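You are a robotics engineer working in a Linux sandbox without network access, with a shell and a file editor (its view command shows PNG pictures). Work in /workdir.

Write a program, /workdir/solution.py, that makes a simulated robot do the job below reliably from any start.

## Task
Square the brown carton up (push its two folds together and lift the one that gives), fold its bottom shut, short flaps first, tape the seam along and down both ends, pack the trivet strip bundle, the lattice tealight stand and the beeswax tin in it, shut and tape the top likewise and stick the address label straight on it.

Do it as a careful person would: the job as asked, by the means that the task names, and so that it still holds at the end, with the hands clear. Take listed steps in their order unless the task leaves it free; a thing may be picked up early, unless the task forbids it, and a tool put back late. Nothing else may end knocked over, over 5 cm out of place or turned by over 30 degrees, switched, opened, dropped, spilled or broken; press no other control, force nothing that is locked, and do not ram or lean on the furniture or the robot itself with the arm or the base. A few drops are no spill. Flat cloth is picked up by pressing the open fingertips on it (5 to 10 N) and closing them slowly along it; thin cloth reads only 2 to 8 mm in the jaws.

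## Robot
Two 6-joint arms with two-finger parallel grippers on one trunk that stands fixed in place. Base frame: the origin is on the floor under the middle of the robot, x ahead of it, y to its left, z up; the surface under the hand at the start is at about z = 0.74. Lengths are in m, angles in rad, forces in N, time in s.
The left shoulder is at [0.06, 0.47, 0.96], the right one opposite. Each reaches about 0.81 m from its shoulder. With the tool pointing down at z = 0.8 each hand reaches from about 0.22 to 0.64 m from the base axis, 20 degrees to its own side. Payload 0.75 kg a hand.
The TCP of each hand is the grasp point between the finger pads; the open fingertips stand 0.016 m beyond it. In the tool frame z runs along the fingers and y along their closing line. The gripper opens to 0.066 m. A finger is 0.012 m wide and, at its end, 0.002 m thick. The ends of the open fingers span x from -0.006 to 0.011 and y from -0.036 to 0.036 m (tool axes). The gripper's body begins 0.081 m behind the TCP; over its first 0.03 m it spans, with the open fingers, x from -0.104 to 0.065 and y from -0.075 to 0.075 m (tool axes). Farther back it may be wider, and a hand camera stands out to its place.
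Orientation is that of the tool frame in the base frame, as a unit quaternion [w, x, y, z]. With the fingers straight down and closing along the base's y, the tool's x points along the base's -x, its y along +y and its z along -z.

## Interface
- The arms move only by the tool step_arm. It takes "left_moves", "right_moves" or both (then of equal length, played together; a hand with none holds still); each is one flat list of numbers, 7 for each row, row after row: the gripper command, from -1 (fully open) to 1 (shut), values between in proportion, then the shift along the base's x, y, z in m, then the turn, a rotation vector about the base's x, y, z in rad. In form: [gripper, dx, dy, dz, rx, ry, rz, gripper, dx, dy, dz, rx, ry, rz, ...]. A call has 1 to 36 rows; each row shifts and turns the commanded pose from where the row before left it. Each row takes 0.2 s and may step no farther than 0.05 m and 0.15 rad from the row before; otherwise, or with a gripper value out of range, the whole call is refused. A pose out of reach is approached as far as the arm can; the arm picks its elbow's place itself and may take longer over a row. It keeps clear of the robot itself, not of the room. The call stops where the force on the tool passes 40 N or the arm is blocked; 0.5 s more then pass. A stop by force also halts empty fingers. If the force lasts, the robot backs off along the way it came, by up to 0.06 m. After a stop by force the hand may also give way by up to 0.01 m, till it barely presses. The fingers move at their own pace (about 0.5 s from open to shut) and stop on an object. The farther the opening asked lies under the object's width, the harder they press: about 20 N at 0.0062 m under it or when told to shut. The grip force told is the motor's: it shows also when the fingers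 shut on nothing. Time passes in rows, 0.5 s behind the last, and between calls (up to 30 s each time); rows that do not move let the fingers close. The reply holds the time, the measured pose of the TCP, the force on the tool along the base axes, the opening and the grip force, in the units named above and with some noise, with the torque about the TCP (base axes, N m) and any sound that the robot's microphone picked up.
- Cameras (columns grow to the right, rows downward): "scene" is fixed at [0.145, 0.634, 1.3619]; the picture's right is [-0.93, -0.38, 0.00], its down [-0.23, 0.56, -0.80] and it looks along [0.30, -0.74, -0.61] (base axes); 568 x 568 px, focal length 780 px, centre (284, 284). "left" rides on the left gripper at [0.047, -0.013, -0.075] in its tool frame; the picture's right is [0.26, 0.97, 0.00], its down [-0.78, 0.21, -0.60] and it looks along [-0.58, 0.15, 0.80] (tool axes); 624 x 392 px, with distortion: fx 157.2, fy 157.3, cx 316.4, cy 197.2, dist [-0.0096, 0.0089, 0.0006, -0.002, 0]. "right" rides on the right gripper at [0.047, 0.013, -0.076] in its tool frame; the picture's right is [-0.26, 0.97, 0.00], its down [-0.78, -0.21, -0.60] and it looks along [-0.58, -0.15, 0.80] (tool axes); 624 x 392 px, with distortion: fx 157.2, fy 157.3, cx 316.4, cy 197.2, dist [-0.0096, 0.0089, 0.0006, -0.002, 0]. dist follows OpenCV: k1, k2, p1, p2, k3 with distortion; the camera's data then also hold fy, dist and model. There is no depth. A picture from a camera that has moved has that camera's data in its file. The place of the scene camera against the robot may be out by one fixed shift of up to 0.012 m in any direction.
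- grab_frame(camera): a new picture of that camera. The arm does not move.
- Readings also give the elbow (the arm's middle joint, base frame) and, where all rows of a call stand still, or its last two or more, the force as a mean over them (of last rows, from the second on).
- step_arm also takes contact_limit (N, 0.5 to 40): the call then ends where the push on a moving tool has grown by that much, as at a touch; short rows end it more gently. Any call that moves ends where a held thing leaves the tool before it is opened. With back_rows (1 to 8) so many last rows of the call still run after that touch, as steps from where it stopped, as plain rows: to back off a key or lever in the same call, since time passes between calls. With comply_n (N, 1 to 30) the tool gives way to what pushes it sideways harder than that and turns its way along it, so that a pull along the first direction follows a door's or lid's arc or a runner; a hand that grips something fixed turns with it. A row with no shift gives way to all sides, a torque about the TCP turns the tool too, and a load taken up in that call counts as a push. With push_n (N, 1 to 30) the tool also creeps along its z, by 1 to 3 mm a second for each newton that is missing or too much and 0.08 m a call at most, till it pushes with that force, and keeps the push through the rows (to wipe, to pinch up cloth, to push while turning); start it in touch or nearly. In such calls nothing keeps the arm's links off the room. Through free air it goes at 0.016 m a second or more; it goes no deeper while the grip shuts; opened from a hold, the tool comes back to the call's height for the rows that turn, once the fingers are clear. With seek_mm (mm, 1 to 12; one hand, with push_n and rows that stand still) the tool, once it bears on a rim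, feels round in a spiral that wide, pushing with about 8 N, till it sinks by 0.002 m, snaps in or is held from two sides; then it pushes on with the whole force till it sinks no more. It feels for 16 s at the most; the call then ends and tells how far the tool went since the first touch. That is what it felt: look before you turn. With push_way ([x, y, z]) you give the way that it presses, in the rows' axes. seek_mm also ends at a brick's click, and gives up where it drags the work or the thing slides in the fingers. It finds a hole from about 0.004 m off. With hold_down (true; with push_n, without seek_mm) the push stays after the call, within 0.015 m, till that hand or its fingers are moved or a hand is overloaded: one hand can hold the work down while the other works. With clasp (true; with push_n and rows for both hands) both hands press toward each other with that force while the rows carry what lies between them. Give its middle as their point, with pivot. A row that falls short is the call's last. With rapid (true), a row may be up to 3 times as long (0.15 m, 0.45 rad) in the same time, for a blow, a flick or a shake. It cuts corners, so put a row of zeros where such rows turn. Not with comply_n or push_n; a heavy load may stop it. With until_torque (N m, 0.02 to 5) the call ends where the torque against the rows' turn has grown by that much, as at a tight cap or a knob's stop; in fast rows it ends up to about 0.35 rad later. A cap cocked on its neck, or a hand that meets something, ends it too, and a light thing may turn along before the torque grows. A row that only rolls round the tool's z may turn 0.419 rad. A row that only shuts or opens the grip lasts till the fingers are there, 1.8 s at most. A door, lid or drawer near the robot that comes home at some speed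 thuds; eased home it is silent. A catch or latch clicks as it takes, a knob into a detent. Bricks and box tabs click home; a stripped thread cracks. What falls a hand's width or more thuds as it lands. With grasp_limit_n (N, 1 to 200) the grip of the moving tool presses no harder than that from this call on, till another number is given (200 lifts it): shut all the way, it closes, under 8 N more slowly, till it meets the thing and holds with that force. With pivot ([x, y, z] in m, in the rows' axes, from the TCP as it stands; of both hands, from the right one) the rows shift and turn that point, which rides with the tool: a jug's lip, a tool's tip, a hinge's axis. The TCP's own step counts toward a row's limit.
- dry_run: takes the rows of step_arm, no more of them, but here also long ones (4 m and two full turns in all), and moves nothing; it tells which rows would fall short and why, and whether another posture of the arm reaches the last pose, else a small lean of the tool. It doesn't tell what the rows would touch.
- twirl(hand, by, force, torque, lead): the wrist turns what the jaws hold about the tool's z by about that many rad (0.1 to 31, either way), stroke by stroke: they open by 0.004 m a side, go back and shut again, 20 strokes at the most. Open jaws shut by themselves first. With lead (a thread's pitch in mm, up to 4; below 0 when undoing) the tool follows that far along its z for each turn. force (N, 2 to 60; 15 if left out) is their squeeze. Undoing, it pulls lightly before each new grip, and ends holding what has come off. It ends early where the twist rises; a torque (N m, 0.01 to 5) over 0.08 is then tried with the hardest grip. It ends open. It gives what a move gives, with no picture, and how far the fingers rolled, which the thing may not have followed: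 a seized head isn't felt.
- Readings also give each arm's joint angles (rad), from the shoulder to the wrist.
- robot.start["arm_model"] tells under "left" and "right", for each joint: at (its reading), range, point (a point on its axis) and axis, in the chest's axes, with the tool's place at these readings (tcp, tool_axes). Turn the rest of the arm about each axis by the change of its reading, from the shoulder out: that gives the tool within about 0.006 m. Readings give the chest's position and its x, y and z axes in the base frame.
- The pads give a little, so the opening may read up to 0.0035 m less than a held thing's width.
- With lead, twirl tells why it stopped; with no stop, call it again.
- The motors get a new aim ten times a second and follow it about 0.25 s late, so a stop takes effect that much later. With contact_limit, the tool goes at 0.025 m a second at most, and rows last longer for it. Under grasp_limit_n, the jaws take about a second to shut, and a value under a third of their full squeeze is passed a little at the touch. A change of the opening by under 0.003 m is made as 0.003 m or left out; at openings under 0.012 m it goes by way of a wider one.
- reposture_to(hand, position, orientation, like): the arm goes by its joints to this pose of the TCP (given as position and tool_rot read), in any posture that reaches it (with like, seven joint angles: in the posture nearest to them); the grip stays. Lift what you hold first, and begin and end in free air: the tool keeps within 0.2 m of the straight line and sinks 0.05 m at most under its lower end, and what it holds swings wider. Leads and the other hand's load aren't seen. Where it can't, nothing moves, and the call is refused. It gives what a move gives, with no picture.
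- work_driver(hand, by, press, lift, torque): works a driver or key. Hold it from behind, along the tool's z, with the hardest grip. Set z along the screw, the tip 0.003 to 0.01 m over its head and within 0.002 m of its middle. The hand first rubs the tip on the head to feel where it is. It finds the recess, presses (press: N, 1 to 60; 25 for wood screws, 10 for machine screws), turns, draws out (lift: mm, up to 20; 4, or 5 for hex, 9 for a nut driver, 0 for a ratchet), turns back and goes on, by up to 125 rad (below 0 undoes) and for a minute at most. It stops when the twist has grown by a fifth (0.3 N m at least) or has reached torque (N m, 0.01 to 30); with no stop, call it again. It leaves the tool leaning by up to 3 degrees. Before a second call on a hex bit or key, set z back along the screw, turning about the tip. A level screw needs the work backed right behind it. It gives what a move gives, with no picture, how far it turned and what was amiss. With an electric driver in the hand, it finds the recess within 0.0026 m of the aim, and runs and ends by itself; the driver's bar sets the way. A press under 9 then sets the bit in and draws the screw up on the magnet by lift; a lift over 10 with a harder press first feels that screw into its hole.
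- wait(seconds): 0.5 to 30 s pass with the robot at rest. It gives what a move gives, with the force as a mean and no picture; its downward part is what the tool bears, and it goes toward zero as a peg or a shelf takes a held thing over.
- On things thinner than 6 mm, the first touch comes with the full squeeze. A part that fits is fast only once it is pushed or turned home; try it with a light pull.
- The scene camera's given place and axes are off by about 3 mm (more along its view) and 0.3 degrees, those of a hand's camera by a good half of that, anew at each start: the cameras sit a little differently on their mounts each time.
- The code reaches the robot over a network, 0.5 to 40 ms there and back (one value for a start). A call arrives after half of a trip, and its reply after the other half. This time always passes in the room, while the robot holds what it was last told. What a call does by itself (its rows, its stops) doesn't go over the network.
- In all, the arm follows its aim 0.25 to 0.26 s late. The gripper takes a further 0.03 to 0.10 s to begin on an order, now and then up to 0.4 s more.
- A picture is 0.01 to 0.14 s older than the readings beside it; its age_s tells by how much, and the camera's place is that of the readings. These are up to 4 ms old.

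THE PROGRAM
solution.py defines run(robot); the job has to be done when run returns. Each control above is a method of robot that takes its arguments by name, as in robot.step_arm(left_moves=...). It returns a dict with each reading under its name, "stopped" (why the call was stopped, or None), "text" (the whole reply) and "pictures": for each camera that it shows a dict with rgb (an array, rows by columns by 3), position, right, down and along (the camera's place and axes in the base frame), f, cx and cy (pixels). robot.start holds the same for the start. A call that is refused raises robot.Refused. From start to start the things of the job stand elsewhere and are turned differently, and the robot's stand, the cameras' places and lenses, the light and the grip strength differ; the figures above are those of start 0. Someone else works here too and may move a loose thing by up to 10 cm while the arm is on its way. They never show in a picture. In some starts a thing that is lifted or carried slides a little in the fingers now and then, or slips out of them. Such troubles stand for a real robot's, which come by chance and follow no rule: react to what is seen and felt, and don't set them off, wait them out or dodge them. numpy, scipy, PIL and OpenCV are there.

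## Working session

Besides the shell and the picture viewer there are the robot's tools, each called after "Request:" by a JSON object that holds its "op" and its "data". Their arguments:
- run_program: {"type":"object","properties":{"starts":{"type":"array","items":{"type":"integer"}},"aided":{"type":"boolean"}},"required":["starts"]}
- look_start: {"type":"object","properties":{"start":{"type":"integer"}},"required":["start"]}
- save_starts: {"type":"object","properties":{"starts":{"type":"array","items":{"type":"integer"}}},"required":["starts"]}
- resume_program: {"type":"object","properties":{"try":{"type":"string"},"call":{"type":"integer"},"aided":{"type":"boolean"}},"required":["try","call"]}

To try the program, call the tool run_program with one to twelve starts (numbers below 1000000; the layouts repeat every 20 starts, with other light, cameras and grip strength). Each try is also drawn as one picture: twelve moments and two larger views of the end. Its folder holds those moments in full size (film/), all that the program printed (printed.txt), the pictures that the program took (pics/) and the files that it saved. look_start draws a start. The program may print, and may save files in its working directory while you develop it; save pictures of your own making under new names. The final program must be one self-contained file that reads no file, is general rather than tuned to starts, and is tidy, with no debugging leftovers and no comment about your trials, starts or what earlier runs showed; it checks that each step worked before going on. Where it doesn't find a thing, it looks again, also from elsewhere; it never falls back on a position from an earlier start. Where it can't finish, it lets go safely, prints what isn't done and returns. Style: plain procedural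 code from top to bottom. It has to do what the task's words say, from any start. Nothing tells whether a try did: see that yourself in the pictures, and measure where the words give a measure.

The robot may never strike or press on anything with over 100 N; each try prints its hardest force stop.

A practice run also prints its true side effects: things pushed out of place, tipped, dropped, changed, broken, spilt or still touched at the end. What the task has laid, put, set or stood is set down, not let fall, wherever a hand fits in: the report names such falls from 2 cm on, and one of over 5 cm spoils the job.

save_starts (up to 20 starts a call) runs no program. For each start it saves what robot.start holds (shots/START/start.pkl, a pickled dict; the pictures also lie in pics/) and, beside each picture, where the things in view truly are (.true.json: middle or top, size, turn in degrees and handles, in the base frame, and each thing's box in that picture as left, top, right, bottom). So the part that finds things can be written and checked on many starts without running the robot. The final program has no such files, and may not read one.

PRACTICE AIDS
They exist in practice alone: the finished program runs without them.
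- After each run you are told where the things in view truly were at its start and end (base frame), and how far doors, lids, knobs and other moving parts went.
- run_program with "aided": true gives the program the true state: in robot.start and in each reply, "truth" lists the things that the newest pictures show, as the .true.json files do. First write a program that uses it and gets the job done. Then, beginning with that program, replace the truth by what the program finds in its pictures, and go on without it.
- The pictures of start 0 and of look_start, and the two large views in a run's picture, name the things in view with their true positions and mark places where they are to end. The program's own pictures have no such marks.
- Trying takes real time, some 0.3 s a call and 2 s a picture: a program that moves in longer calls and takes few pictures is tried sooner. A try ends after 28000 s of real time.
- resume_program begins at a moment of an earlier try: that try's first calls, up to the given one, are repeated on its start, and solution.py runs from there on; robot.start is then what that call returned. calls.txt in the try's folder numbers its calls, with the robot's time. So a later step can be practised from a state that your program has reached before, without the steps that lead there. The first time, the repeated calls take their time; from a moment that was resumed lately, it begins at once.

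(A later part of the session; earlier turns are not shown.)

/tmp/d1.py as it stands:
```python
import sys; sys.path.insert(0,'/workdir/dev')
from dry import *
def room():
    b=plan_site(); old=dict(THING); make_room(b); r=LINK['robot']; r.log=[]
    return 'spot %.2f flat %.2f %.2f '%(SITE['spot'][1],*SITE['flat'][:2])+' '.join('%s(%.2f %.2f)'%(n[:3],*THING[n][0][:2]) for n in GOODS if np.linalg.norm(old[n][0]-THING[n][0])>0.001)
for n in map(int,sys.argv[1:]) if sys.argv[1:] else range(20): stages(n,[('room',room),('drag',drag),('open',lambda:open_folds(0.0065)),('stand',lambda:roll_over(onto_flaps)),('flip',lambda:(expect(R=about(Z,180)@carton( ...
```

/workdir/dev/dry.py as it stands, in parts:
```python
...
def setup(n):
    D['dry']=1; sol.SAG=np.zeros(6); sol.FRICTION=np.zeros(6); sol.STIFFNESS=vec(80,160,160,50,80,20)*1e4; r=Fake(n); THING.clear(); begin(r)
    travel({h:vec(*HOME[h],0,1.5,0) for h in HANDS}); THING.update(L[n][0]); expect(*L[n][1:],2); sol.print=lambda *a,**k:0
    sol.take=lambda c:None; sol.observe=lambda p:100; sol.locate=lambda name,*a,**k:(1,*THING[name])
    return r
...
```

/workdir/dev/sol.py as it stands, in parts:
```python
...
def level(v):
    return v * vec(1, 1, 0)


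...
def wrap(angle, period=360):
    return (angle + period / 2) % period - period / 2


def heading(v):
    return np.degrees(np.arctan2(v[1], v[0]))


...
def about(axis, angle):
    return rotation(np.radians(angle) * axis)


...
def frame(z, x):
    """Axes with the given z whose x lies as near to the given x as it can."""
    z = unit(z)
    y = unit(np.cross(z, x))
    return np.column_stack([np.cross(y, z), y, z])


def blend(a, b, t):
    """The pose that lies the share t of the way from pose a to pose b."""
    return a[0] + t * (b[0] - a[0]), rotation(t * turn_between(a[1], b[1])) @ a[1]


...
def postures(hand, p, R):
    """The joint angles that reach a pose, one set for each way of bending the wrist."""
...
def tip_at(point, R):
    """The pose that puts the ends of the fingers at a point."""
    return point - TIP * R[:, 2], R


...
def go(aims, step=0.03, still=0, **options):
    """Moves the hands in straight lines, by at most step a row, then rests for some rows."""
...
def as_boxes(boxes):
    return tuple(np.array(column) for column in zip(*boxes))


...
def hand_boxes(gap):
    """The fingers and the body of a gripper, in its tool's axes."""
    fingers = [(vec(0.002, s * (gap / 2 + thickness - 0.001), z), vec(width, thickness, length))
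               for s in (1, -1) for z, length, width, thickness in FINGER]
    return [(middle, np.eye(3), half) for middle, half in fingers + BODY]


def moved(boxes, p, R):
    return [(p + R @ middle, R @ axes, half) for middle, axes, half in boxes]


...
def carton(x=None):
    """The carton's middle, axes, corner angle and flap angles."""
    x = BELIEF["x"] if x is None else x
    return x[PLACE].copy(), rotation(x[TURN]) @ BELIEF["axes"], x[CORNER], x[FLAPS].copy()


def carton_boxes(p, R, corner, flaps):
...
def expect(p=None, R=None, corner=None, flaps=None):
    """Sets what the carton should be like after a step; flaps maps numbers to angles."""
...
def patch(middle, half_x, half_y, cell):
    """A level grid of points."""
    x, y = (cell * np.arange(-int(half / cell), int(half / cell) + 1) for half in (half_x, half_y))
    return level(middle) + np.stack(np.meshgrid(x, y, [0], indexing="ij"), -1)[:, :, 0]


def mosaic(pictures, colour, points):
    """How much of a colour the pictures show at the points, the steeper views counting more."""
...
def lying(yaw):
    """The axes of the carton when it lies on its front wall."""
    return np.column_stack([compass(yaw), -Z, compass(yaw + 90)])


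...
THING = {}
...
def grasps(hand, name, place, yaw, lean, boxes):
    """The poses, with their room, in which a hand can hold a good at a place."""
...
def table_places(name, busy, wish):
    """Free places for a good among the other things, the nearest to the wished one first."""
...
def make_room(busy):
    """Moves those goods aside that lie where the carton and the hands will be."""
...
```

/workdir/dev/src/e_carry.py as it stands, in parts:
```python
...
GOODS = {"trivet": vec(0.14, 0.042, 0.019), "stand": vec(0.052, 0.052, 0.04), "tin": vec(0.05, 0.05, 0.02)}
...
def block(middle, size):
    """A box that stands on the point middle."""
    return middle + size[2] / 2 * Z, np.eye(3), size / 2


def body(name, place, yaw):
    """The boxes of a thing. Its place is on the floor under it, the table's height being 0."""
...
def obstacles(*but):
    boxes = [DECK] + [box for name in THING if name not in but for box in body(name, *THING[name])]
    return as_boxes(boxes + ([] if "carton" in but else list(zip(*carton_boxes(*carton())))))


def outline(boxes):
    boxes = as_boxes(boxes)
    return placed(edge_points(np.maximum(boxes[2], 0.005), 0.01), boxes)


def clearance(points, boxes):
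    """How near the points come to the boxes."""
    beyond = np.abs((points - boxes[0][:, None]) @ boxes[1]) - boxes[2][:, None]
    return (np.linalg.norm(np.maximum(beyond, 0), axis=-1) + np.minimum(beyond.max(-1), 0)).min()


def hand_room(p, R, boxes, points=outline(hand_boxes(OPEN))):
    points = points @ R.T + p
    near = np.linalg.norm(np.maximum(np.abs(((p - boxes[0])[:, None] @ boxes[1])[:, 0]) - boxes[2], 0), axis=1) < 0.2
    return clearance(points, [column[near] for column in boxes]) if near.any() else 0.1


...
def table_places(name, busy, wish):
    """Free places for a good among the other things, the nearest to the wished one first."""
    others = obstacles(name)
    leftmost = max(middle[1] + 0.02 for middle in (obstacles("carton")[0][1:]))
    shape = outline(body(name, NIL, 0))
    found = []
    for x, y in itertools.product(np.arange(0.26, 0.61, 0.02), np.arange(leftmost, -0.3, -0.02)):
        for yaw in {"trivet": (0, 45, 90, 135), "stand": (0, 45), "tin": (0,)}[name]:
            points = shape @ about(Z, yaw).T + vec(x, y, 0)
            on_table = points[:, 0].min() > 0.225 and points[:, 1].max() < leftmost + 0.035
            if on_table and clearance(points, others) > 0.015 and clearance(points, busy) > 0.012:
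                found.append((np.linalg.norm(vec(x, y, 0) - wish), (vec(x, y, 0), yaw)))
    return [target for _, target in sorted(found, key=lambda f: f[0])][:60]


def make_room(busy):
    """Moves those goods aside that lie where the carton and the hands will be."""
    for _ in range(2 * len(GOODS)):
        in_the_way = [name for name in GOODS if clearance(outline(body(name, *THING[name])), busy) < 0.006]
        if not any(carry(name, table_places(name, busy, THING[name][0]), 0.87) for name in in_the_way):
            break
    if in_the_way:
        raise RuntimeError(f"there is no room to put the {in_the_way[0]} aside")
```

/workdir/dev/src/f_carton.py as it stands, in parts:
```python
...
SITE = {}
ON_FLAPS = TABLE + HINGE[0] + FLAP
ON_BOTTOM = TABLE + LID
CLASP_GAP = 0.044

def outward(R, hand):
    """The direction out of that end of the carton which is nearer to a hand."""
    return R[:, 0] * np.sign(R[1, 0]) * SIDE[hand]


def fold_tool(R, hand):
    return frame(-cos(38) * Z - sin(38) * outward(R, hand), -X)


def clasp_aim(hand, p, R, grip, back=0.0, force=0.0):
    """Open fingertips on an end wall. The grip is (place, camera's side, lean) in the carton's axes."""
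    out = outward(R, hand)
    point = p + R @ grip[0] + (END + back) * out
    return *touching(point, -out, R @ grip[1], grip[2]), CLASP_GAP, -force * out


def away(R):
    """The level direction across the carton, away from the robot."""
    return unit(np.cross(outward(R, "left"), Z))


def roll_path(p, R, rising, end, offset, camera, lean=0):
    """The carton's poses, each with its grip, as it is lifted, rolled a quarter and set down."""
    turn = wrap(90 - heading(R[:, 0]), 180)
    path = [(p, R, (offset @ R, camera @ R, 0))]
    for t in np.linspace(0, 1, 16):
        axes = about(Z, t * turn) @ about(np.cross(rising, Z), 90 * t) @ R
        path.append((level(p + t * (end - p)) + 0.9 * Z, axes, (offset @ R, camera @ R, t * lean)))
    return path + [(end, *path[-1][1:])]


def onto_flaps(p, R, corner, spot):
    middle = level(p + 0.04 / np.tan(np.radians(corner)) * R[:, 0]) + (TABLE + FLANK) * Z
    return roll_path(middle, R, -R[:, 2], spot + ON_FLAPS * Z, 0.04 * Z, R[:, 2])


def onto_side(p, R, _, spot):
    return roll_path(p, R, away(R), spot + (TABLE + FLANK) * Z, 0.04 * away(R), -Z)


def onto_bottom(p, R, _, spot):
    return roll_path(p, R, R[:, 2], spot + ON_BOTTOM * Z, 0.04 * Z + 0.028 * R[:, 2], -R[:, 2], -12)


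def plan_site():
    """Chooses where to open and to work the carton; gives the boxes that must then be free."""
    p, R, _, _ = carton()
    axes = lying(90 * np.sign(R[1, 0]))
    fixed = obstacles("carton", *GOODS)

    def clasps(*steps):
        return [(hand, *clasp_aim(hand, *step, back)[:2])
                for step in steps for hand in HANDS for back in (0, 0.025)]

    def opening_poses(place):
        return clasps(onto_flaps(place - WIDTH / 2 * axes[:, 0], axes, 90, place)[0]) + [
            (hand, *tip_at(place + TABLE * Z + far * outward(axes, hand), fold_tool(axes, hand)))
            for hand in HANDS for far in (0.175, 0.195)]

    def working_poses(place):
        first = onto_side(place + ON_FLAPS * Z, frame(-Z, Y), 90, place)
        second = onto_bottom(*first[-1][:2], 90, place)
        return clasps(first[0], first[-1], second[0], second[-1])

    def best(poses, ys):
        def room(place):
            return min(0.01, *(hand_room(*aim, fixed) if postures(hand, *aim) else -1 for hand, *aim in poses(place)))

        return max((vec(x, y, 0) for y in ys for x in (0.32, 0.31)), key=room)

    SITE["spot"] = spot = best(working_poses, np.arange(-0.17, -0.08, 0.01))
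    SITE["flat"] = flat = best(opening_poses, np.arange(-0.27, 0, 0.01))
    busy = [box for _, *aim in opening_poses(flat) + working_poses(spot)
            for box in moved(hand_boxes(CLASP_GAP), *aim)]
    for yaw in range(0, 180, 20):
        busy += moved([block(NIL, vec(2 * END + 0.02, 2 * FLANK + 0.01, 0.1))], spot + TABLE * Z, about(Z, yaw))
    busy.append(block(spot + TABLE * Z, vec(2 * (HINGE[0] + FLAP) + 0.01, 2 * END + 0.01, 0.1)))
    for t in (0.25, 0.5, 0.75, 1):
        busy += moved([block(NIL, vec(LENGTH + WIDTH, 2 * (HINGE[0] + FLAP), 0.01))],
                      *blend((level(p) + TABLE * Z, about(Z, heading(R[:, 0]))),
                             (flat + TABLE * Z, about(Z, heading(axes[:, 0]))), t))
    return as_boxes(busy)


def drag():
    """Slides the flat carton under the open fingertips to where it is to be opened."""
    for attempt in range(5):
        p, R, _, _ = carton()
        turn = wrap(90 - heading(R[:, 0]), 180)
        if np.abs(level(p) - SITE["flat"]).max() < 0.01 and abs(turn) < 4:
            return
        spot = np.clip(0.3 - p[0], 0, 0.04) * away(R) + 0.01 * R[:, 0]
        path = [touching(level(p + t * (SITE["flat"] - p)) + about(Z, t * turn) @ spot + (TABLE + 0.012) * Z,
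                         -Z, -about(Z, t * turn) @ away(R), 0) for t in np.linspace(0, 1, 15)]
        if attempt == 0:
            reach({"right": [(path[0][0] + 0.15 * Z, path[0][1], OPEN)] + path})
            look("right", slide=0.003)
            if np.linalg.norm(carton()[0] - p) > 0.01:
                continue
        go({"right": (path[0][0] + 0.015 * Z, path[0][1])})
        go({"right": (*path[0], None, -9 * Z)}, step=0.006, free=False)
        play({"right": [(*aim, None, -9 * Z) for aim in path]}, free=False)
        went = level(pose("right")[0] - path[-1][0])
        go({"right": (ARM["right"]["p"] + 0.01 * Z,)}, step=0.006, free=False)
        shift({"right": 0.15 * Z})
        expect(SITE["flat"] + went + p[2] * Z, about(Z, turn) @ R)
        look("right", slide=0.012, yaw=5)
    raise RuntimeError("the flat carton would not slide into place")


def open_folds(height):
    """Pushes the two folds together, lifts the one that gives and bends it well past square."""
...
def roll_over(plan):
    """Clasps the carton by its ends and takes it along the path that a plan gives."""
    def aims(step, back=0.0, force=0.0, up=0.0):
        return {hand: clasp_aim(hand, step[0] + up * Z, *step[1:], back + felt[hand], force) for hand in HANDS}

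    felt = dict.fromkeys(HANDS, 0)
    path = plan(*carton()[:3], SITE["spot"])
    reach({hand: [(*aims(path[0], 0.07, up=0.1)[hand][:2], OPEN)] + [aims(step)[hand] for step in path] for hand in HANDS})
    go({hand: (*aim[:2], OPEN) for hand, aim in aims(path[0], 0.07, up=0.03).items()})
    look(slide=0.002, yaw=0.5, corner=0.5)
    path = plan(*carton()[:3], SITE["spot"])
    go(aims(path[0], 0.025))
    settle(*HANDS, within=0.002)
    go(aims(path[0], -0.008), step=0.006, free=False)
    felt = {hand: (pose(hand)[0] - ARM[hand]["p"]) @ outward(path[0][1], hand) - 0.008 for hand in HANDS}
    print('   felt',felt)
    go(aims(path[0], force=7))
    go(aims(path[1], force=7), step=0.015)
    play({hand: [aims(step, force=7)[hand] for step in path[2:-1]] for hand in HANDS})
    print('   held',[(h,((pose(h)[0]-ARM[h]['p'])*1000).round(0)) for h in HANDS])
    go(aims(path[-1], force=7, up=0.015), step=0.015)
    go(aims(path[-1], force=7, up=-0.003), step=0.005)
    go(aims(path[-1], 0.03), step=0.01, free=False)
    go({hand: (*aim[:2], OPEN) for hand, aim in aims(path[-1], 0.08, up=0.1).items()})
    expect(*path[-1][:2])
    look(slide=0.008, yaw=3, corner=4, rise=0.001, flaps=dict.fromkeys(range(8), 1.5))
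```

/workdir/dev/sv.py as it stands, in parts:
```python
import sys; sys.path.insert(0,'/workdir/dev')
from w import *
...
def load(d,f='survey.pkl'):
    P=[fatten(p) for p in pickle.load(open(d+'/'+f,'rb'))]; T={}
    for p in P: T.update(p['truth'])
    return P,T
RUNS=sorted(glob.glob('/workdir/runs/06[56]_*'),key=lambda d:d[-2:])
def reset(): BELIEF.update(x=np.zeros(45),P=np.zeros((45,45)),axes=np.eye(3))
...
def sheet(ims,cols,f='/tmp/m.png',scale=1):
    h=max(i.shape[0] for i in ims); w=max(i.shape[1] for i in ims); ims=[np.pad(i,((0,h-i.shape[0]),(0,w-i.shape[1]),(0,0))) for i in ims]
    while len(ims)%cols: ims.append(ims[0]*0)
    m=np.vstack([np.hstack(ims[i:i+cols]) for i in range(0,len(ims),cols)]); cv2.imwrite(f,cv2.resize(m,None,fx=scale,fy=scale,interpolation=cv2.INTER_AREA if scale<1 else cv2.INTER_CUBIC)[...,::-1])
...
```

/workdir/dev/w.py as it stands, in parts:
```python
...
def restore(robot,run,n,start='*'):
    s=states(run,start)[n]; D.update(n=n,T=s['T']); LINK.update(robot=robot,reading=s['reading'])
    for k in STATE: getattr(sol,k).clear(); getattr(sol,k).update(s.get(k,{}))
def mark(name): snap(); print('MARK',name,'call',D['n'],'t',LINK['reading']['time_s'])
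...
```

```bash
cd /workdir; cat > /tmp/mo.py <<'E'
import sys; sys.path.insert(0,'/workdir/dev')
from sv import *
tiles=[]
for n in range(20):
    reset(); P,T=load(RUNS[n]); 
    g=patch(vec(0.48,0.1,0),0.4,0.4,0.003)+TABLE*Z
    for p in P:
        for i in range(3): p['c%d'%i]=p['rgb'][...,i].astype('f4')
    im=np.dstack([mosaic(P,'c%d'%i,g) for i in range(3)])[::-1,::-1].clip(0,255).astype('u1').copy()
    for y in (0.1,0.2,0.3): u=int((0.5-y)/0.003); im[::4,u]=(0,255,0)
    for x in (0.2,0.6): v=int((0.88-x)/0.003); im[v,::4]=(0,255,0)
    cv2.putText(im,str(n),(5,20),0,0.7,(255,0,0),2); tiles.append(im)
sheet(tiles,5)
E
python3 /tmp/mo.py
```

```text
(no output)
```

View /tmp/m.png

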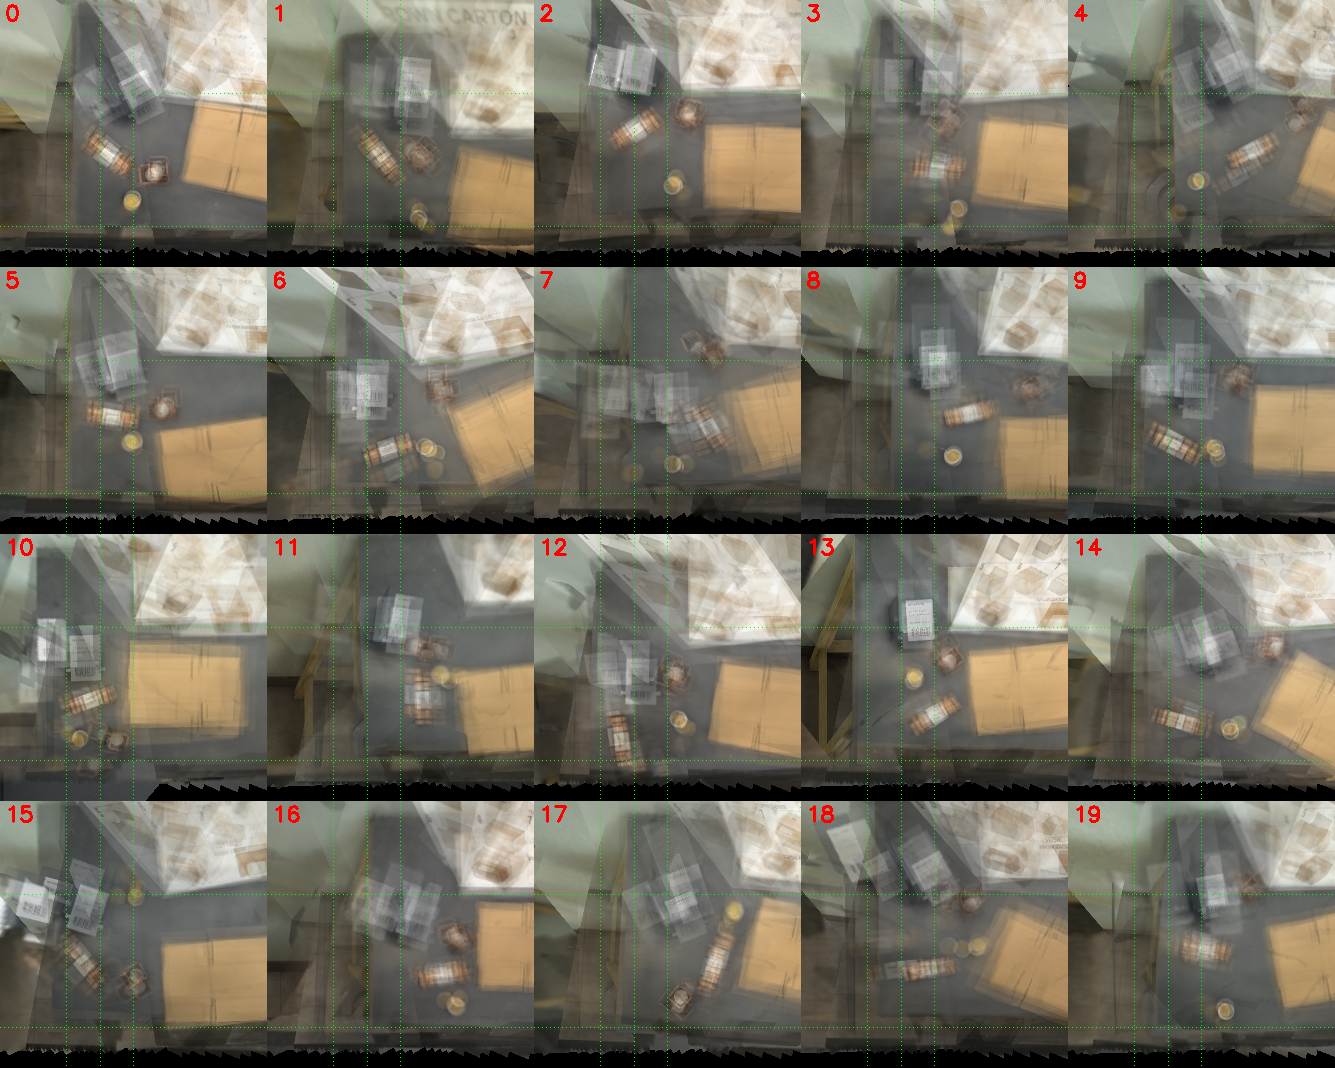

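```bash
cd /workdir
python3 - <<'E'
import re
f='/workdir/dev/src/e_carry.py'; s=open(f).read()
s=s.replace('''    leftmost = max(middle[1] + 0.02 for middle in (obstacles("carton")[0][1:]))
''','''    leftmost = THING["label"][0][1] + 0.1
''').replace("np.arange(leftmost, -0.3, -0.02)","np.arange(leftmost - 0.03, -0.3, -0.02)").replace("points[:, 1].max() < leftmost + 0.035","points[:, 1].max() < leftmost")
open(f,'w').write(s)
f='/workdir/dev/src/f_carton.py'; s=open(f).read()
a=s.index('def plan_site'); b=s.index('def drag')
s=s[:a]+'''def plan_site():
    """Chooses where to open and to work the carton; gives the boxes that must then be free."""
    p, R, _, _ = carton()
    fixed = obstacles("carton", *GOODS)
    goods = [outline(body(name, *THING[name])) for name in GOODS]

    def clasps(*steps):
        return [(hand, *clasp_aim(hand, *step, back)[:2])
                for step in steps for hand in HANDS for back in (0, 0.025)]

    def opening_needs(place, turn):
        axes = lying(90 * np.sign(R[1, 0]) + turn)
        poses = clasps(onto_flaps(place - WIDTH / 2 * axes[:, 0], axes, 90, place)[0])
        poses += [(hand, *tip_at(place + TABLE * Z + far * outward(axes, hand), fold_tool(axes, hand)))
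                  for hand in HANDS for far in (0.175, 0.195)]
        bent = place - 0.12 * axes[:, 0] + (TABLE + 0.053) * Z
        slid = [blend((p, R), (place + p[2] * Z, axes), t) for t in (0.25, 0.5, 0.75, 1)]
        return poses, [*zip(*carton_boxes(bent, axes, 135, np.zeros(8)))] + [
            (*step, vec(LENGTH + WIDTH, 0.01, 2 * (HINGE[0] + FLAP)) / 2) for step in slid]

    def working_needs(place, _):
        first = onto_side(place + ON_FLAPS * Z, frame(-Z, Y), 90, place)
        second = onto_bottom(*first[-1][:2], 90, place)
        sizes = [(yaw, vec(2 * END + 0.02, 2 * FLANK + 0.01, 0.1)) for yaw in range(0, 180, 20)]
        sizes.append((90, vec(2 * END + 0.01, 2 * (HINGE[0] + FLAP) + 0.01, 0.1)))
        return clasps(first[0], first[-1], second[0], second[-1]), [
            box for yaw, size in sizes for box in moved([block(NIL, size)], place + TABLE * Z, about(Z, yaw))]

    def best(needs, xs, ys, turns):
        rated = []
        for x, y, turn in itertools.product(xs, ys, turns):
            poses, boxes = needs(vec(x, y, 0), turn)
            room = min(hand_room(*aim, fixed) if postures(hand, *aim) else -1 for hand, *aim in poses)
            boxes += [box for _, *aim in poses for box in moved(hand_boxes(CLASP_GAP), *aim)]
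            in_the_way = sum(clearance(points, as_boxes(boxes)) < 0.006 for points in goods)
            cost = (400 * max(0.008 - room, 0) + 0.6 * in_the_way
                    + 12 * abs(y + 0.17) + 30 * (0.32 - x) + 0.05 * abs(turn))
            rated.append((cost, (vec(x, y, 0), turn), boxes))
        return min(rated, key=lambda r: r[0])[1:]

    (SITE["spot"], _), working = best(working_needs, (0.32, 0.31), np.arange(-0.19, -0.1, 0.01), [0])
    SITE["flat"], unfolding = best(opening_needs, (0.32, 0.31), np.arange(-0.25, -0.04, 0.02), (0, -8, -16))
    return as_boxes(working + unfolding)


'''+s[b:]
s=s.replace('''        turn = wrap(90 - heading(R[:, 0]), 180)
        if np.abs(level(p) - SITE["flat"]).max() < 0.01 and abs(turn) < 4:''','''        turn = wrap(90 + slant - heading(R[:, 0]), 180)
        if np.abs(level(p) - goal).max() < 0.008 and abs(turn) < 3:''').replace('''    for attempt in range(5):
        p, R, _, _ = carton()''','''    goal, slant = SITE["flat"]
    for attempt in range(5):
        p, R, _, _ = carton()''').replace('(SITE["flat"] - p)','(goal - p)').replace('expect(SITE["flat"] + went','expect(goal + went')
open(f,'w').write(s)
E
sed -i "s/'spot %.2f flat %.2f %.2f '%(SITE\['spot'\]\[1\],\*SITE\['flat'\]\[:2\])/'spot %.2f %.2f flat %.2f %.2f %d '%(*SITE['spot'][:2],*SITE['flat'][0][:2],SITE['flat'][1])/" /tmp/d1.py; cp /tmp/d1.py dev/d1.py; dev/build; nproc; time (seq 0 19 | xargs -P 4 -n 5 python3 /tmp/d1.py | sort -n)
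```

```text
2
 0 room FAIL there is no room to put the stand aside [('make_room', 1060)] (1s)
 1 spot 0.32 -0.14 flat 0.32 -0.23 0  |drag room 46r lim 0.65 r 0.41 |open room 8r lim 0.36 r 0.47 |stand room 15l lim 0.06 r 0.43 |flip room 6l lim 0.10 r 0.43 (2s)
 2 spot 0.32 -0.17 flat 0.32 -0.17 0 tin(0.38 0.07) |drag room 83r lim 0.65 r 0.44 |open room 9r lim 0.46 r 0.43 |stand room 23r lim 0.05 r 0.45 |flip room 16r lim 0.05 r 0.45 (3s)
 3 spot 0.32 -0.17 flat 0.32 -0.21 0  |drag room 83r lim 0.64 r 0.45 |open room 14l lim 0.40 r 0.46 |stand room 28l lim 0.05 r 0.45 |flip room 7l lim 0.05 r 0.45 (2s)
 4 spot 0.32 -0.17 flat 0.32 -0.19 0 tri(0.46 0.03) sta(0.58 -0.21) |drag room 83r lim 0.28 r 0.41 |open room 2l lim 0.43 r 0.44 |stand room 19l lim 0.05 r 0.45 |flip room 16l lim 0.05 r 0.45 (4s)
 5 spot 0.32 -0.17 flat 0.32 -0.25 0  |drag room 61r lim 0.65 r 0.41 |open room 7r lim 0.32 r 0.49 |stand room 19l lim 0.03 r 0.45 |flip room 14l lim 0.05 r 0.45 (2s)
 6 spot 0.31 -0.19 flat 0.31 -0.17 0 tin(0.46 0.06) |drag room 73r lim 0.63 r 0.45 |open room 4l lim 0.48 r 0.43 |stand room 20l lim 0.02 r 0.46 |flip room 18l lim 0.02 r 0.46 (3s)
 7 spot 0.31 -0.17 flat 0.32 -0.07 0 tri(0.58 -0.17) tin(0.58 0.17) |drag room 81r lim 0.51 r 0.50 |open room 13l lim 0.40 r 0.49 |stand room -5l lim 0.05 r 0.45 |flip room -4l lim 0.05 r 0.45 (4s)
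 8 spot 0.32 -0.19 flat 0.32 -0.17 0 tri(0.48 -0.04) sta(0.50 -0.18) tin(0.38 0.08) |drag room 62r lim 0.69 r 0.43 |open room 15l lim 0.46 r 0.43 |stand room 26l lim 0.02 r 0.47 |flip room 9l lim 0.02 r 0.47 (4s)
 9 spot 0.32 -0.17 flat 0.31 -0.17 0 tin(0.38 0.08) |drag room 73r lim 0.65 r 0.44 |open room 3l lim 0.48 r 0.43 |stand room 20l lim 0.05 r 0.45 |flip room 2l lim 0.05 r 0.45 (2s)
10 spot 0.32 -0.17 flat 0.32 -0.13 -8  |drag room 81r lim 0.23 r 0.58 |open room 2l lim 0.05 r 0.60 |stand room 12r lim 0.05 r 0.47 |flip room -0r lim 0.05 r 0.45 (2s)
11 spot 0.32 -0.17 flat 0.32 -0.17 0 tri(0.42 0.10) tin(0.50 -0.08) |drag room 83r lim 0.13 r 0.43 |open room 15l lim 0.46 r 0.43 |stand room 25l lim 0.05 r 0.45 |flip room 28l lim 0.05 r 0.45 (4s)
12 spot 0.32 -0.17 flat 0.32 -0.19 -8 tin(0.30 0.11) |drag room 78r lim 0.65 r 0.41 |open room -2l lim 0.37 r 0.47 |stand room -8l lim 0.05 r 0.45 |flip room -4r lim 0.05 r 0.45 (3s)
13 spot 0.32 -0.17 flat 0.32 -0.15 0 tri(0.32 0.15) |drag room 83r lim 0.56 r 0.48 |open room 3l lim 0.49 r 0.44 |stand room 20l lim 0.05 r 0.45 |flip room 21r lim 0.05 r 0.45 (3s)
14 spot 0.31 -0.19 flat 0.31 -0.21 0 tin(0.38 0.03) |drag room 73r lim 0.65 r 0.41 |open room 7l lim 0.41 r 0.45 |stand room 15r lim 0.02 r 0.46 |flip room 6r lim 0.02 r 0.46 (2s)
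15 spot 0.32 -0.17 flat 0.32 -0.17 0 sta(0.40 0.12) |drag room 83r lim 0.65 r 0.43 |open room 21l lim 0.46 r 0.43 |stand room 18l lim 0.05 r 0.45 |flip room 14l lim 0.05 r 0.45 (3s)
16 room FAIL there is no room to put the trivet aside [('make_room', 1060)] (4s)
17 spot 0.31 -0.19 flat 0.32 -0.17 0 tri(0.36 0.15) sta(0.60 -0.03) tin(0.40 0.07) |drag room 83r lim 0.42 r 0.43 |open room 3l lim 0.46 r 0.43 |stand room 19l lim 0.02 r 0.46 |flip room 8l lim 0.02 r 0.46 (4s)
18 spot 0.32 -0.17 flat 0.32 -0.19 0 tin(0.44 0.05) |drag room 83r lim 0.65 r 0.41 |open room 6l lim 0.43 r 0.44 |stand room 20l lim 0.05 r 0.45 |flip room 20l lim 0.05 r 0.45 (2s)
19 spot 0.32 -0.17 flat 0.32 -0.21 0  |drag room 83r lim 0.65 r 0.42 |open room 20l lim 0.40 r 0.46 |stand room 30l lim 0.05 r 0.45 |flip room 7l lim 0.05 r 0.45 (1s)
real	0m14.902s
user	0m29.418s
sys	0m0.133s
```

```bash
cd /workdir; cat > /tmp/d2.py <<'E'
import sys; sys.path.insert(0,'/workdir/dev')
from dry import *
for n in map(int,sys.argv[1:]):
    setup(n); b=plan_site(); print(n,SITE,{k:(v[0][:2].round(3),v[1]) for k,v in THING.items()})
    for name in GOODS:
        T=table_places(name,b,THING[name][0]); print(name,'clear',round(clearance(outline(body(name,*THING[name])),b),3),len(T),[(*t[0][:2].round(2),t[1]) for t in T[:6]])
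        bx=obstacles(name); print('  picks',{(h[0],l):round(g[0][0],3) for h in HANDS for l in LEANS for g in [grasps(h,name,*THING[name],l,bx)] if g})
E
python3 /tmp/d2.py 0 16 | sed 's/np.float64//g'
```

```text
0 {'spot': array([ 0.32, -0.17,  0.  ]), 'flat': (array([ 0.32, -0.17,  0.  ]), 0)} {'trivet': (array([0.4 , 0.17]), np.int64(54)), 'stand': (array([0.349, 0.036]), np.int64(0)), 'tin': (array([0.262, 0.103]), np.int64(0)), 'label': (array([0.548, 0.119]), np.int64(29)), 'leaflet': (array([ 0.556, -0.178]), np.int64(-6)), 'gun': (array([ 0.36 , -0.568]), np.int64(8))}
trivet clear 0.012 17 [((0.4), (0.19), 0), ((0.38), (0.17), 0), ((0.4), (0.15), 135), ((0.38), (0.19), 0), ((0.38), (0.15), 135), ((0.42), (0.15), 45)]
  picks {('l', 0): (0.015), ('l', 10): (0.015), ('l', -10): (0.015), ('l', 20): (0.017), ('l', -20): (0.017), ('l', 30): (0.019), ('l', -30): (0.022), ('l', 40): (0.013), ('l', -40): (0.012)}
stand clear -0.006 0 []
  picks {('l', 0): (0.043), ('l', 10): (0.042), ('l', -10): (0.041), ('l', 20): (0.041), ('l', -20): (0.041), ('l', 30): (0.034), ('l', -30): (0.035), ('l', 40): (0.029), ('l', -40): (0.03), ('r', 0): (0.043), ('r', 10): (0.042), ('r', -10): (0.041), ('r', 20): (0.041), ('r', -20): (0.041), ('r', 30): (0.041), ('r', -30): (0.04), ('r', 40): (0.038), ('r', -40): (0.039)}
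tin clear 0.008 12 [((0.26), (0.13), 0), ((0.26), (0.15), 0), ((0.26), (0.17), 0), ((0.26), (0.19), 0), ((0.28), (0.19), 0), ((0.3), (0.19), 0)]
  picks {('l', 0): (0.031), ('l', 10): (0.033), ('l', -10): (0.042), ('l', 20): (0.035), ('l', -20): (0.033), ('l', 30): (0.026), ('l', -30): (0.026), ('l', 40): (0.022), ('l', -40): (0.023), ('r', 10): (0.024), ('r', -10): (0.022), ('r', 20): (0.03), ('r', -20): (0.028), ('r', 30): (0.022), ('r', -30): (0.017), ('r', 40): (0.009), ('r', -40): (0.005)}
16 {'spot': array([ 0.31, -0.11,  0.  ]), 'flat': (array([ 0.32, -0.17,  0.  ]), 0)} {'trivet': (array([ 0.347, -0.036]), np.int64(-81)), 'stand': (array([ 0.448, -0.085]), np.int64(0)), 'tin': (array([ 0.263, -0.066]), np.int64(0)), 'label': (array([0.496, 0.073]), np.int64(-19)), 'leaflet': (array([ 0.596, -0.302]), np.int64(2)), 'gun': (array([ 0.288, -0.641]), np.int64(6))}
trivet clear -0.019 0 []
  picks {('l', 0): (0.018), ('l', 10): (0.017), ('l', -10): (0.017), ('l', 20): (0.017), ('l', -20): (0.017), ('l', 30): (0.011), ('l', -30): (0.014), ('l', 40): (0.01), ('l', -40): (0.011), ('r', 0): (0.018), ('r', 10): (0.018), ('r', -10): (0.018), ('r', 20): (0.017), ('r', -20): (0.017), ('r', 30): (0.013), ('r', -30): (0.014), ('r', 40): (0.012), ('r', -40): (0.012)}
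stand clear -0.018 2 [((0.54), (-0.06), 0), ((0.6), (-0.04), 45)]
  picks {('r', 0): (0.03), ('r', 10): (0.03), ('r', -10): (0.03), ('r', 20): (0.03), ('r', -20): (0.031), ('r', 30): (0.029), ('r', -30): (0.029), ('r', 40): (0.027), ('r', -40): (0.028)}
tin clear -0.02 8 [((0.38), (0.08), 0), ((0.38), (0.1), 0), ((0.38), (0.12), 0), ((0.4), (0.12), 0), ((0.38), (0.14), 0), ((0.4), (0.14), 0)]
  picks {('l', 0): (0.031), ('l', 10): (0.041), ('l', -10): (0.042), ('l', 20): (0.029), ('l', -20): (0.03), ('l', 30): (0.022), ('l', -30): (0.023), ('l', 40): (0.013), ('l', -40): (0.016), ('r', 0): (0.031), ('r', 10): (0.041), ('r', -10): (0.042), ('r', 20): (0.034), ('r', -20): (0.035), ('r', 30): (0.024), ('r', -30): (0.028), ('r', 40): (0.013), ('r', -40): (0.022)}
```

```bash
cd /workdir; python3 - <<'E'
f='/workdir/dev/src/f_carton.py'; s=open(f).read()
s=s.replace("CLASP_GAP = 0.044","CLASP_GAP, CLASP_SHIFT = 0.032, 0.048")
s=s.replace("p + 0.04 / np.tan","p + CLASP_SHIFT / np.tan").replace("spot + ON_FLAPS * Z, 0.04 * Z","spot + ON_FLAPS * Z, CLASP_SHIFT * Z").replace("0.04 * away(R), -Z","CLASP_SHIFT * away(R), -Z").replace("0.04 * Z + 0.028 * R[:, 2]","CLASP_SHIFT * Z + 0.033 * R[:, 2]")
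s=s.replace("400 * max(0.008 - room, 0)","400 * max(0.006 - room, 0)").replace("12 * abs(y + 0.17)","12 * abs(y - usual)").replace("def best(needs, xs, ys, turns):","def best(needs, usual, shifts, turns):").replace("itertools.product(xs, ys, turns)","itertools.product((0.32, 0.31), usual + shifts, turns)")
s=s.replace("best(working_needs, (0.32, 0.31), np.arange(-0.19, -0.1, 0.01), [0])","best(working_needs, -0.17, np.arange(-0.02, 0.07, 0.01), [0])").replace("best(opening_needs, (0.32, 0.31), np.arange(-0.25, -0.04, 0.02), (0, -8, -16))","best(opening_needs, -0.21, np.arange(-0.04, 0.17, 0.02), (0, -8, -16))")
s=s.replace("0.6 * in_the_way","0.8 * in_the_way").replace("< 0.006 for points in goods","< 0.005 for points in goods")
open(f,'w').write(s)
f='/workdir/dev/src/e_carry.py'; s=open(f).read()
s=s.replace("clearance(points, busy) > 0.012","clearance(points, busy) > 0.007").replace("busy) < 0.006]","busy) < 0.005]").replace("clearance(points, others) > 0.015","clearance(points, others) > 0.012")
open(f,'w').write(s)
E
dev/build; time (seq 0 19 | xargs -P 2 -n 10 python3 /tmp/d1.py | sort -n | sed 's/|drag[^|]*//; s/room //g')
```

```text
 0 spot 0.32 -0.17 flat 0.32 -0.21 0 sta(0.42 0.05) |open 8r lim 0.40 r 0.46 |stand 15l lim 0.05 r 0.46 |flip 14l lim 0.05 r 0.46 (1s)
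 1 spot 0.32 -0.17 flat 0.32 -0.23 0  |open 8r lim 0.36 r 0.47 |stand 15l lim 0.05 r 0.46 |flip 7l lim 0.05 r 0.46 (1s)
 2 spot 0.32 -0.17 flat 0.32 -0.21 0  |open -0l lim 0.40 r 0.46 |stand 23r lim 0.05 r 0.46 |flip 15l lim 0.05 r 0.46 (1s)
 3 spot 0.32 -0.17 flat 0.32 -0.21 0  |open 14l lim 0.40 r 0.46 |stand 34l lim 0.05 r 0.46 |flip 12l lim 0.05 r 0.46 (1s)
 4 spot 0.32 -0.17 flat 0.32 -0.21 0 tri(0.50 -0.05) sta(0.56 -0.21) |open 2l lim 0.40 r 0.46 |stand 27l lim 0.05 r 0.46 |flip 20l lim 0.05 r 0.46 (2s)
 5 spot 0.32 -0.17 flat 0.32 -0.25 0  |open 7r lim 0.32 r 0.49 |stand 22l lim 0.01 r 0.46 |flip 16l lim 0.05 r 0.46 (1s)
 6 spot 0.32 -0.17 flat 0.32 -0.19 0 tin(0.26 0.04) |open 4l lim 0.43 r 0.44 |stand 28l lim 0.05 r 0.46 |flip 10l lim 0.05 r 0.46 (1s)
 7 spot 0.31 -0.17 flat 0.32 -0.25 0 tri(0.46 -0.01) |open 4l lim 0.32 r 0.49 |stand -12l lim 0.01 r 0.45 |flip -12l lim 0.05 r 0.45 (2s)
 8 spot 0.32 -0.19 flat 0.32 -0.25 0 tri(0.42 0.00) sta(0.50 -0.18) |open 2l lim 0.32 r 0.49 |stand 27l lim 0.01 r 0.47 |flip 11l lim 0.02 r 0.47 (2s)
 9 spot 0.32 -0.17 flat 0.32 -0.23 0  |open 2l lim 0.36 r 0.47 |stand 20l lim 0.05 r 0.46 |flip 10l lim 0.05 r 0.46 (1s)
10 spot 0.32 -0.11 flat 0.32 -0.13 0 sta(0.60 0.16) |open 8r lim 0.10 r 0.59 |stand 18r lim 0.03 r 0.45 |flip 6r lim 0.15 r 0.43 (1s)
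11 spot 0.32 -0.17 flat 0.32 -0.21 0 tri(0.38 0.06) tin(0.50 -0.08) |open 4l lim 0.40 r 0.46 |stand 28l lim 0.05 r 0.46 |flip 22r lim 0.05 r 0.46 (2s)
12 spot 0.32 -0.15 flat 0.32 -0.19 -8 tin(0.28 0.07) |open -2l lim 0.37 r 0.47 |stand -7l lim 0.08 r 0.44 |flip -3l lim 0.08 r 0.44 (1s)
13 spot 0.32 -0.17 flat 0.32 -0.25 -8  |open 3l lim 0.25 r 0.52 |stand 3r lim 0.05 r 0.48 |flip 19l lim 0.05 r 0.46 (1s)
14 spot 0.32 -0.17 flat 0.31 -0.21 0 tin(0.38 0.03) |open 7l lim 0.41 r 0.45 |stand 23r lim 0.05 r 0.46 |flip 11l lim 0.05 r 0.46 (1s)
15 spot 0.32 -0.19 flat 0.32 -0.21 0 sta(0.38 0.10) |open 12l lim 0.40 r 0.46 |stand 16l lim 0.02 r 0.47 |flip 8l lim 0.02 r 0.47 (2s)
16 spot 0.32 -0.17 flat 0.32 -0.21 0 tri(0.34 0.08) sta(0.54 -0.08) tin(0.26 0.02) |open 2l lim 0.40 r 0.46 |stand 19l lim 0.05 r 0.46 |flip 10l lim 0.05 r 0.46 (2s)
17 spot 0.31 -0.19 flat 0.32 -0.23 -8 tri(0.38 0.07) sta(0.26 0.13) |open 2l lim 0.29 r 0.50 |stand 3r lim 0.02 r 0.47 |flip 11l lim 0.02 r 0.47 (2s)
18 spot 0.32 -0.17 flat 0.32 -0.25 0  |open 13l lim 0.32 r 0.49 |stand 30l lim 0.02 r 0.46 |flip 22l lim 0.05 r 0.46 (1s)
19 spot 0.32 -0.17 flat 0.32 -0.21 0  |open 20l lim 0.40 r 0.46 |stand 35l lim 0.05 r 0.46 |flip 12l lim 0.05 r 0.46 (1s)
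real	0m14.875s
user	0m28.946s
sys	0m0.100s
```

```bash
cd /workdir; python3 - <<'E'
f='/workdir/dev/src/f_carton.py'; s=open(f).read()
s=s.replace("aims(path[0], 0.07, up=0.03)","aims(path[0], 0.06, up=0.05)").replace('''    go(aims(path[0], 0.025))
    settle''','''    go(aims(path[0], 0.025, up=0.03))
    go(aims(path[0], 0.02))
    settle''').replace('''    go(aims(path[-1], 0.03), step=0.01, free=False)
''','''    go(aims(path[-1], 0.02), step=0.01, free=False)
    go(aims(path[-1], 0.025, up=0.03))
''').replace("for back in (0, 0.025)]","for back in (0, 0.02)]")
open(f,'w').write(s)
E
dev/build; cat > solution.py <<'E'
import sys; sys.path.insert(0,'/workdir/dev')
from w import *
@guard
def run(robot):
    restore(robot,66,28,35)
    make_room(plan_site()); print(SITE,THING); mark('room')
    drag(); mark('dragged')
    open_folds(0.0065); mark('open')
    roll_over(onto_flaps); mark('stood')
E
tail -3 runs/066_start35/calls.txt; tail -5 runs/066_start35/printed.txt | cut -c1-200; grep MARK runs/066_start35/printed.txt
```

```text
26 53.1 s grab_frame
27 53.2 s grab_frame
28 56.2 s step_arm
MARK found call 28 t 56.2
.
.
.
                                                                                                                                                                                                        
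MARK found call 28 t 56.2
```

Request:
{"op": "resume_program", "data": {"try": "066_start35", "call": 28, "aided": true}}

```text
start 35: the program ran to its end; ended at 175 s after 73 calls; force stops 0; side effects: none; picture: runs/067_start35/film.png
truly, at the start (base frame, m): brown carton middle [0.34, -0.105, 0.742], turned -87.0 degrees; trivet strip bundle middle [0.396, 0.238, 0.749], turned 41.0 degrees; brown carton inside top [0.295, -0.108, 0.813], turned -87.0 degrees; lattice tealight stand middle [0.342, 0.079, 0.76], turned 33.0 degrees; beeswax tin middle [0.599, 0.096, 0.75], turned 4.0 degrees; address label middle [0.54, 0.242, 0.815], turned -106.0 degrees; brown carton left wall middle [0.338, -0.07, 0.748], turned to 2.0 degrees (shut 90.0, open 0.0); brown carton left top flap middle [0.42, -0.066, 0.748], turned to 0.0 degrees (shut 90.0, open 0.0); brown carton left bottom flap middle [0.255, -0.074, 0.748], turned to 0.0 degrees (shut 90.0, open 0.0); brown carton front top flap middle [0.426, -0.101, 0.742], turned to 0.0 degrees (shut 90.0, open 0.0); brown carton front bottom flap middle [0.253, -0.11, 0.742], turned to 0.0 degrees (shut 90.0, open 0.0); brown carton back wall middle [0.347, -0.245, 0.751], turned to 178.0 degrees (shut 90.0, open 0.0); brown carton back top flap middle [0.433, -0.241, 0.751], turned to 0.0 degrees (shut 90.0, open 0.0); brown carton back bottom flap middle [0.261, -0.249, 0.751], turned to 0.0 degrees (shut 90.0, open 0.0); brown carton right wall middle [0.349, -0.28, 0.744], turned to 2.0 degrees (shut 90.0, open 0.0); brown carton right top flap middle [0.431, -0.276, 0.744], turned to -0.0 degrees (shut 90.0, open 0.0)
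truly, at the end (base frame, m): brown carton middle [0.246, -0.168, 0.861], turned -88.0 degrees; trivet strip bundle middle [0.396, 0.238, 0.749], turned 41.0 degrees; beeswax tin middle [0.599, 0.096, 0.75], turned 4.0 degrees; address label middle [0.54, 0.242, 0.815], turned -106.0 degrees; brown carton right bottom flap middle [0.323, -0.275, 0.944], turned to -0.0 degrees (shut 90.0, open 0.0); brown carton left bottom flap middle [0.314, -0.061, 0.944], turned to 0.0 degrees (shut 90.0, open 0.0); brown carton right wall middle [0.323, -0.275, 0.861], turned to 87.4 degrees (shut 90.0, open 0.0); brown carton left wall middle [0.314, -0.061, 0.861], turned to 87.4 degrees (shut 90.0, open 0.0); brown carton back bottom flap middle [0.39, -0.168, 0.948], turned to 0.0 degrees (shut 90.0, open 0.0); brown carton right top flap middle [0.323, -0.275, 0.779], turned to -0.0 degrees (shut 90.0, open 0.0); brown carton back wall middle [0.39, -0.168, 0.861], turned to 92.6 degrees (shut 90.0, open 0.0); brown carton front bottom flap middle [0.246, -0.168, 0.948], turned to 0.0 degrees (shut 90.0, open 0.0); brown carton front top flap middle [0.247, -0.168, 0.775], turned to 0.5 degrees (shut 90.0, open 0.0); red tape gun middle [0.584, -0.496, 0.769], turned 4.0 degrees; label feeder middle [0.565, 0.235, 0.777], turned -106.0 degrees; leaflet middle [0.731, -0.184, 0.873], turned -81.0 degrees
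truly, parts that move: brown carton left wall turns from 90 (shut) to 0 (open) degrees: 2 at the start, 2 to 135 on the way, 87.4 at the end; brown carton left top flap turns from 90 (shut) to 0 (open) degrees: 0 at the start, 0 to 0 on the way, 0 at the end; brown carton left bottom flap turns from 90 (shut) to 0 (open) degrees: 0 at the start, 0 to 0 on the way, 0 at the end; brown carton front top flap turns from 90 (shut) to 0 (open) degrees: 0 at the start, 0 to 0.5 on the way, 0.5 at the end; brown carton front bottom flap turns from 90 (shut) to 0 (open) degrees: 0 at the start, 0 to 0 on the way, 0 at the end; brown carton back wall turns from 90 (shut) to 0 (open) degrees: 178 at the start, 45 to 178 on the way, 92.6 at the end; brown carton back top flap turns from 90 (shut) to 0 (open) degrees: 0 at the start, 0 to 0.4 on the way, 0.4 at the end; brown carton back bottom flap turns from 90 (shut) to 0 (open) degrees: 0 at the start, 0 to 0 on the way, 0 at the end
```

```bash
cd /workdir; dev/p
```

```text
/workdir/runs/067_start35
{'spot': array([ 0.32, -0.17,  0.  ]), 'flat': (array([ 0.32, -0.21,  0.  ]), 0)} {'trivet': (array([0.402, 0.233, 0.   ]), np.int64(41)), 'stand': (array([0.38 , 0.125, 0.   ]), np.float64(0.0)), 'ti
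MARK room call 42 t 80.6
drag n=44 (0.343 -0.179 0.746) yaw -88 c 2 f -0 0 0 0 0 0 0 -0 | err -1 -0 -0 a 0.3 c 0
drag n=50 (0.323 -0.208 0.746) yaw -91 c 2 f -0 0 -0 0 0 0 0 -0 | err -2 -0 -0 a 0.3 c 0
MARK dragged call 50 t 93.3
open_folds n=54 (0.327 -0.207 0.745) yaw -91 c 2 f -0 0 0 0 0 0 0 -0 | err 2 1 -1 a 0.1 c 0
   fold 2 [('left', np.float64(0.0), np.float64(-1.0)), ('right', np.float64(6.7), np.float64(2.6))]
   fold 10 [('left', np.float64(0.0), np.float64(-0.6)), ('right', np.float64(6.9), np.float64(2.2))]
   fold 14 [('left', np.float64(0.2), np.float64(0.2)), ('right', np.float64(18.5), np.float64(2.1))]
   arc 12 [('left', array([ 0.,  0., -0.])), ('right', array([-2., -1.,  1.]))]
   arc 20 [('left', array([ 0., -0., -0.])), ('right', array([-1., -4., -1.]))]
   arc 35 [('left', array([ 0., -0., -0.])), ('right', array([0., 0., 2.]))]
   arc 50 [('left', array([-0., -0., -0.])), ('right', array([3., 1., 3.]))]
   arc 65 [('left', array([-0., -0., -0.])), ('right', array([ 5., -0.,  2.]))]
   arc 80 [('left', array([-0., -0., -0.])), ('right', array([5., 2., 3.]))]
open_folds n=78 (0.329 -0.131 0.813) yaw -91 c 87 f -0 1 -0 1 0 -1 0 -0 | err 2 -0 -0 a 0.4 c -0
MARK open call 78 t 136.8
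roll_over n=86 (0.325 -0.129 0.815) yaw -91 c 87 f -0 0 0 1 0 -1 1 -0 | err -2 2 1 a 0.7 c 0
   felt {'left': np.float64(0.0008101351913039224), 'right': np.float64(0.0007342997656215218)}
   held [('left', array([-5.,  0., -0.])), ('right', array([-3.,  0., -0.]))]
roll_over n=101 (0.318 -0.171 0.862) yaw -88 c 87 f -0 1 0 1 0 -1 0 -1 | err -2 0 1 a 0.7 c -0
MARK stood call 101 t 175.2
```

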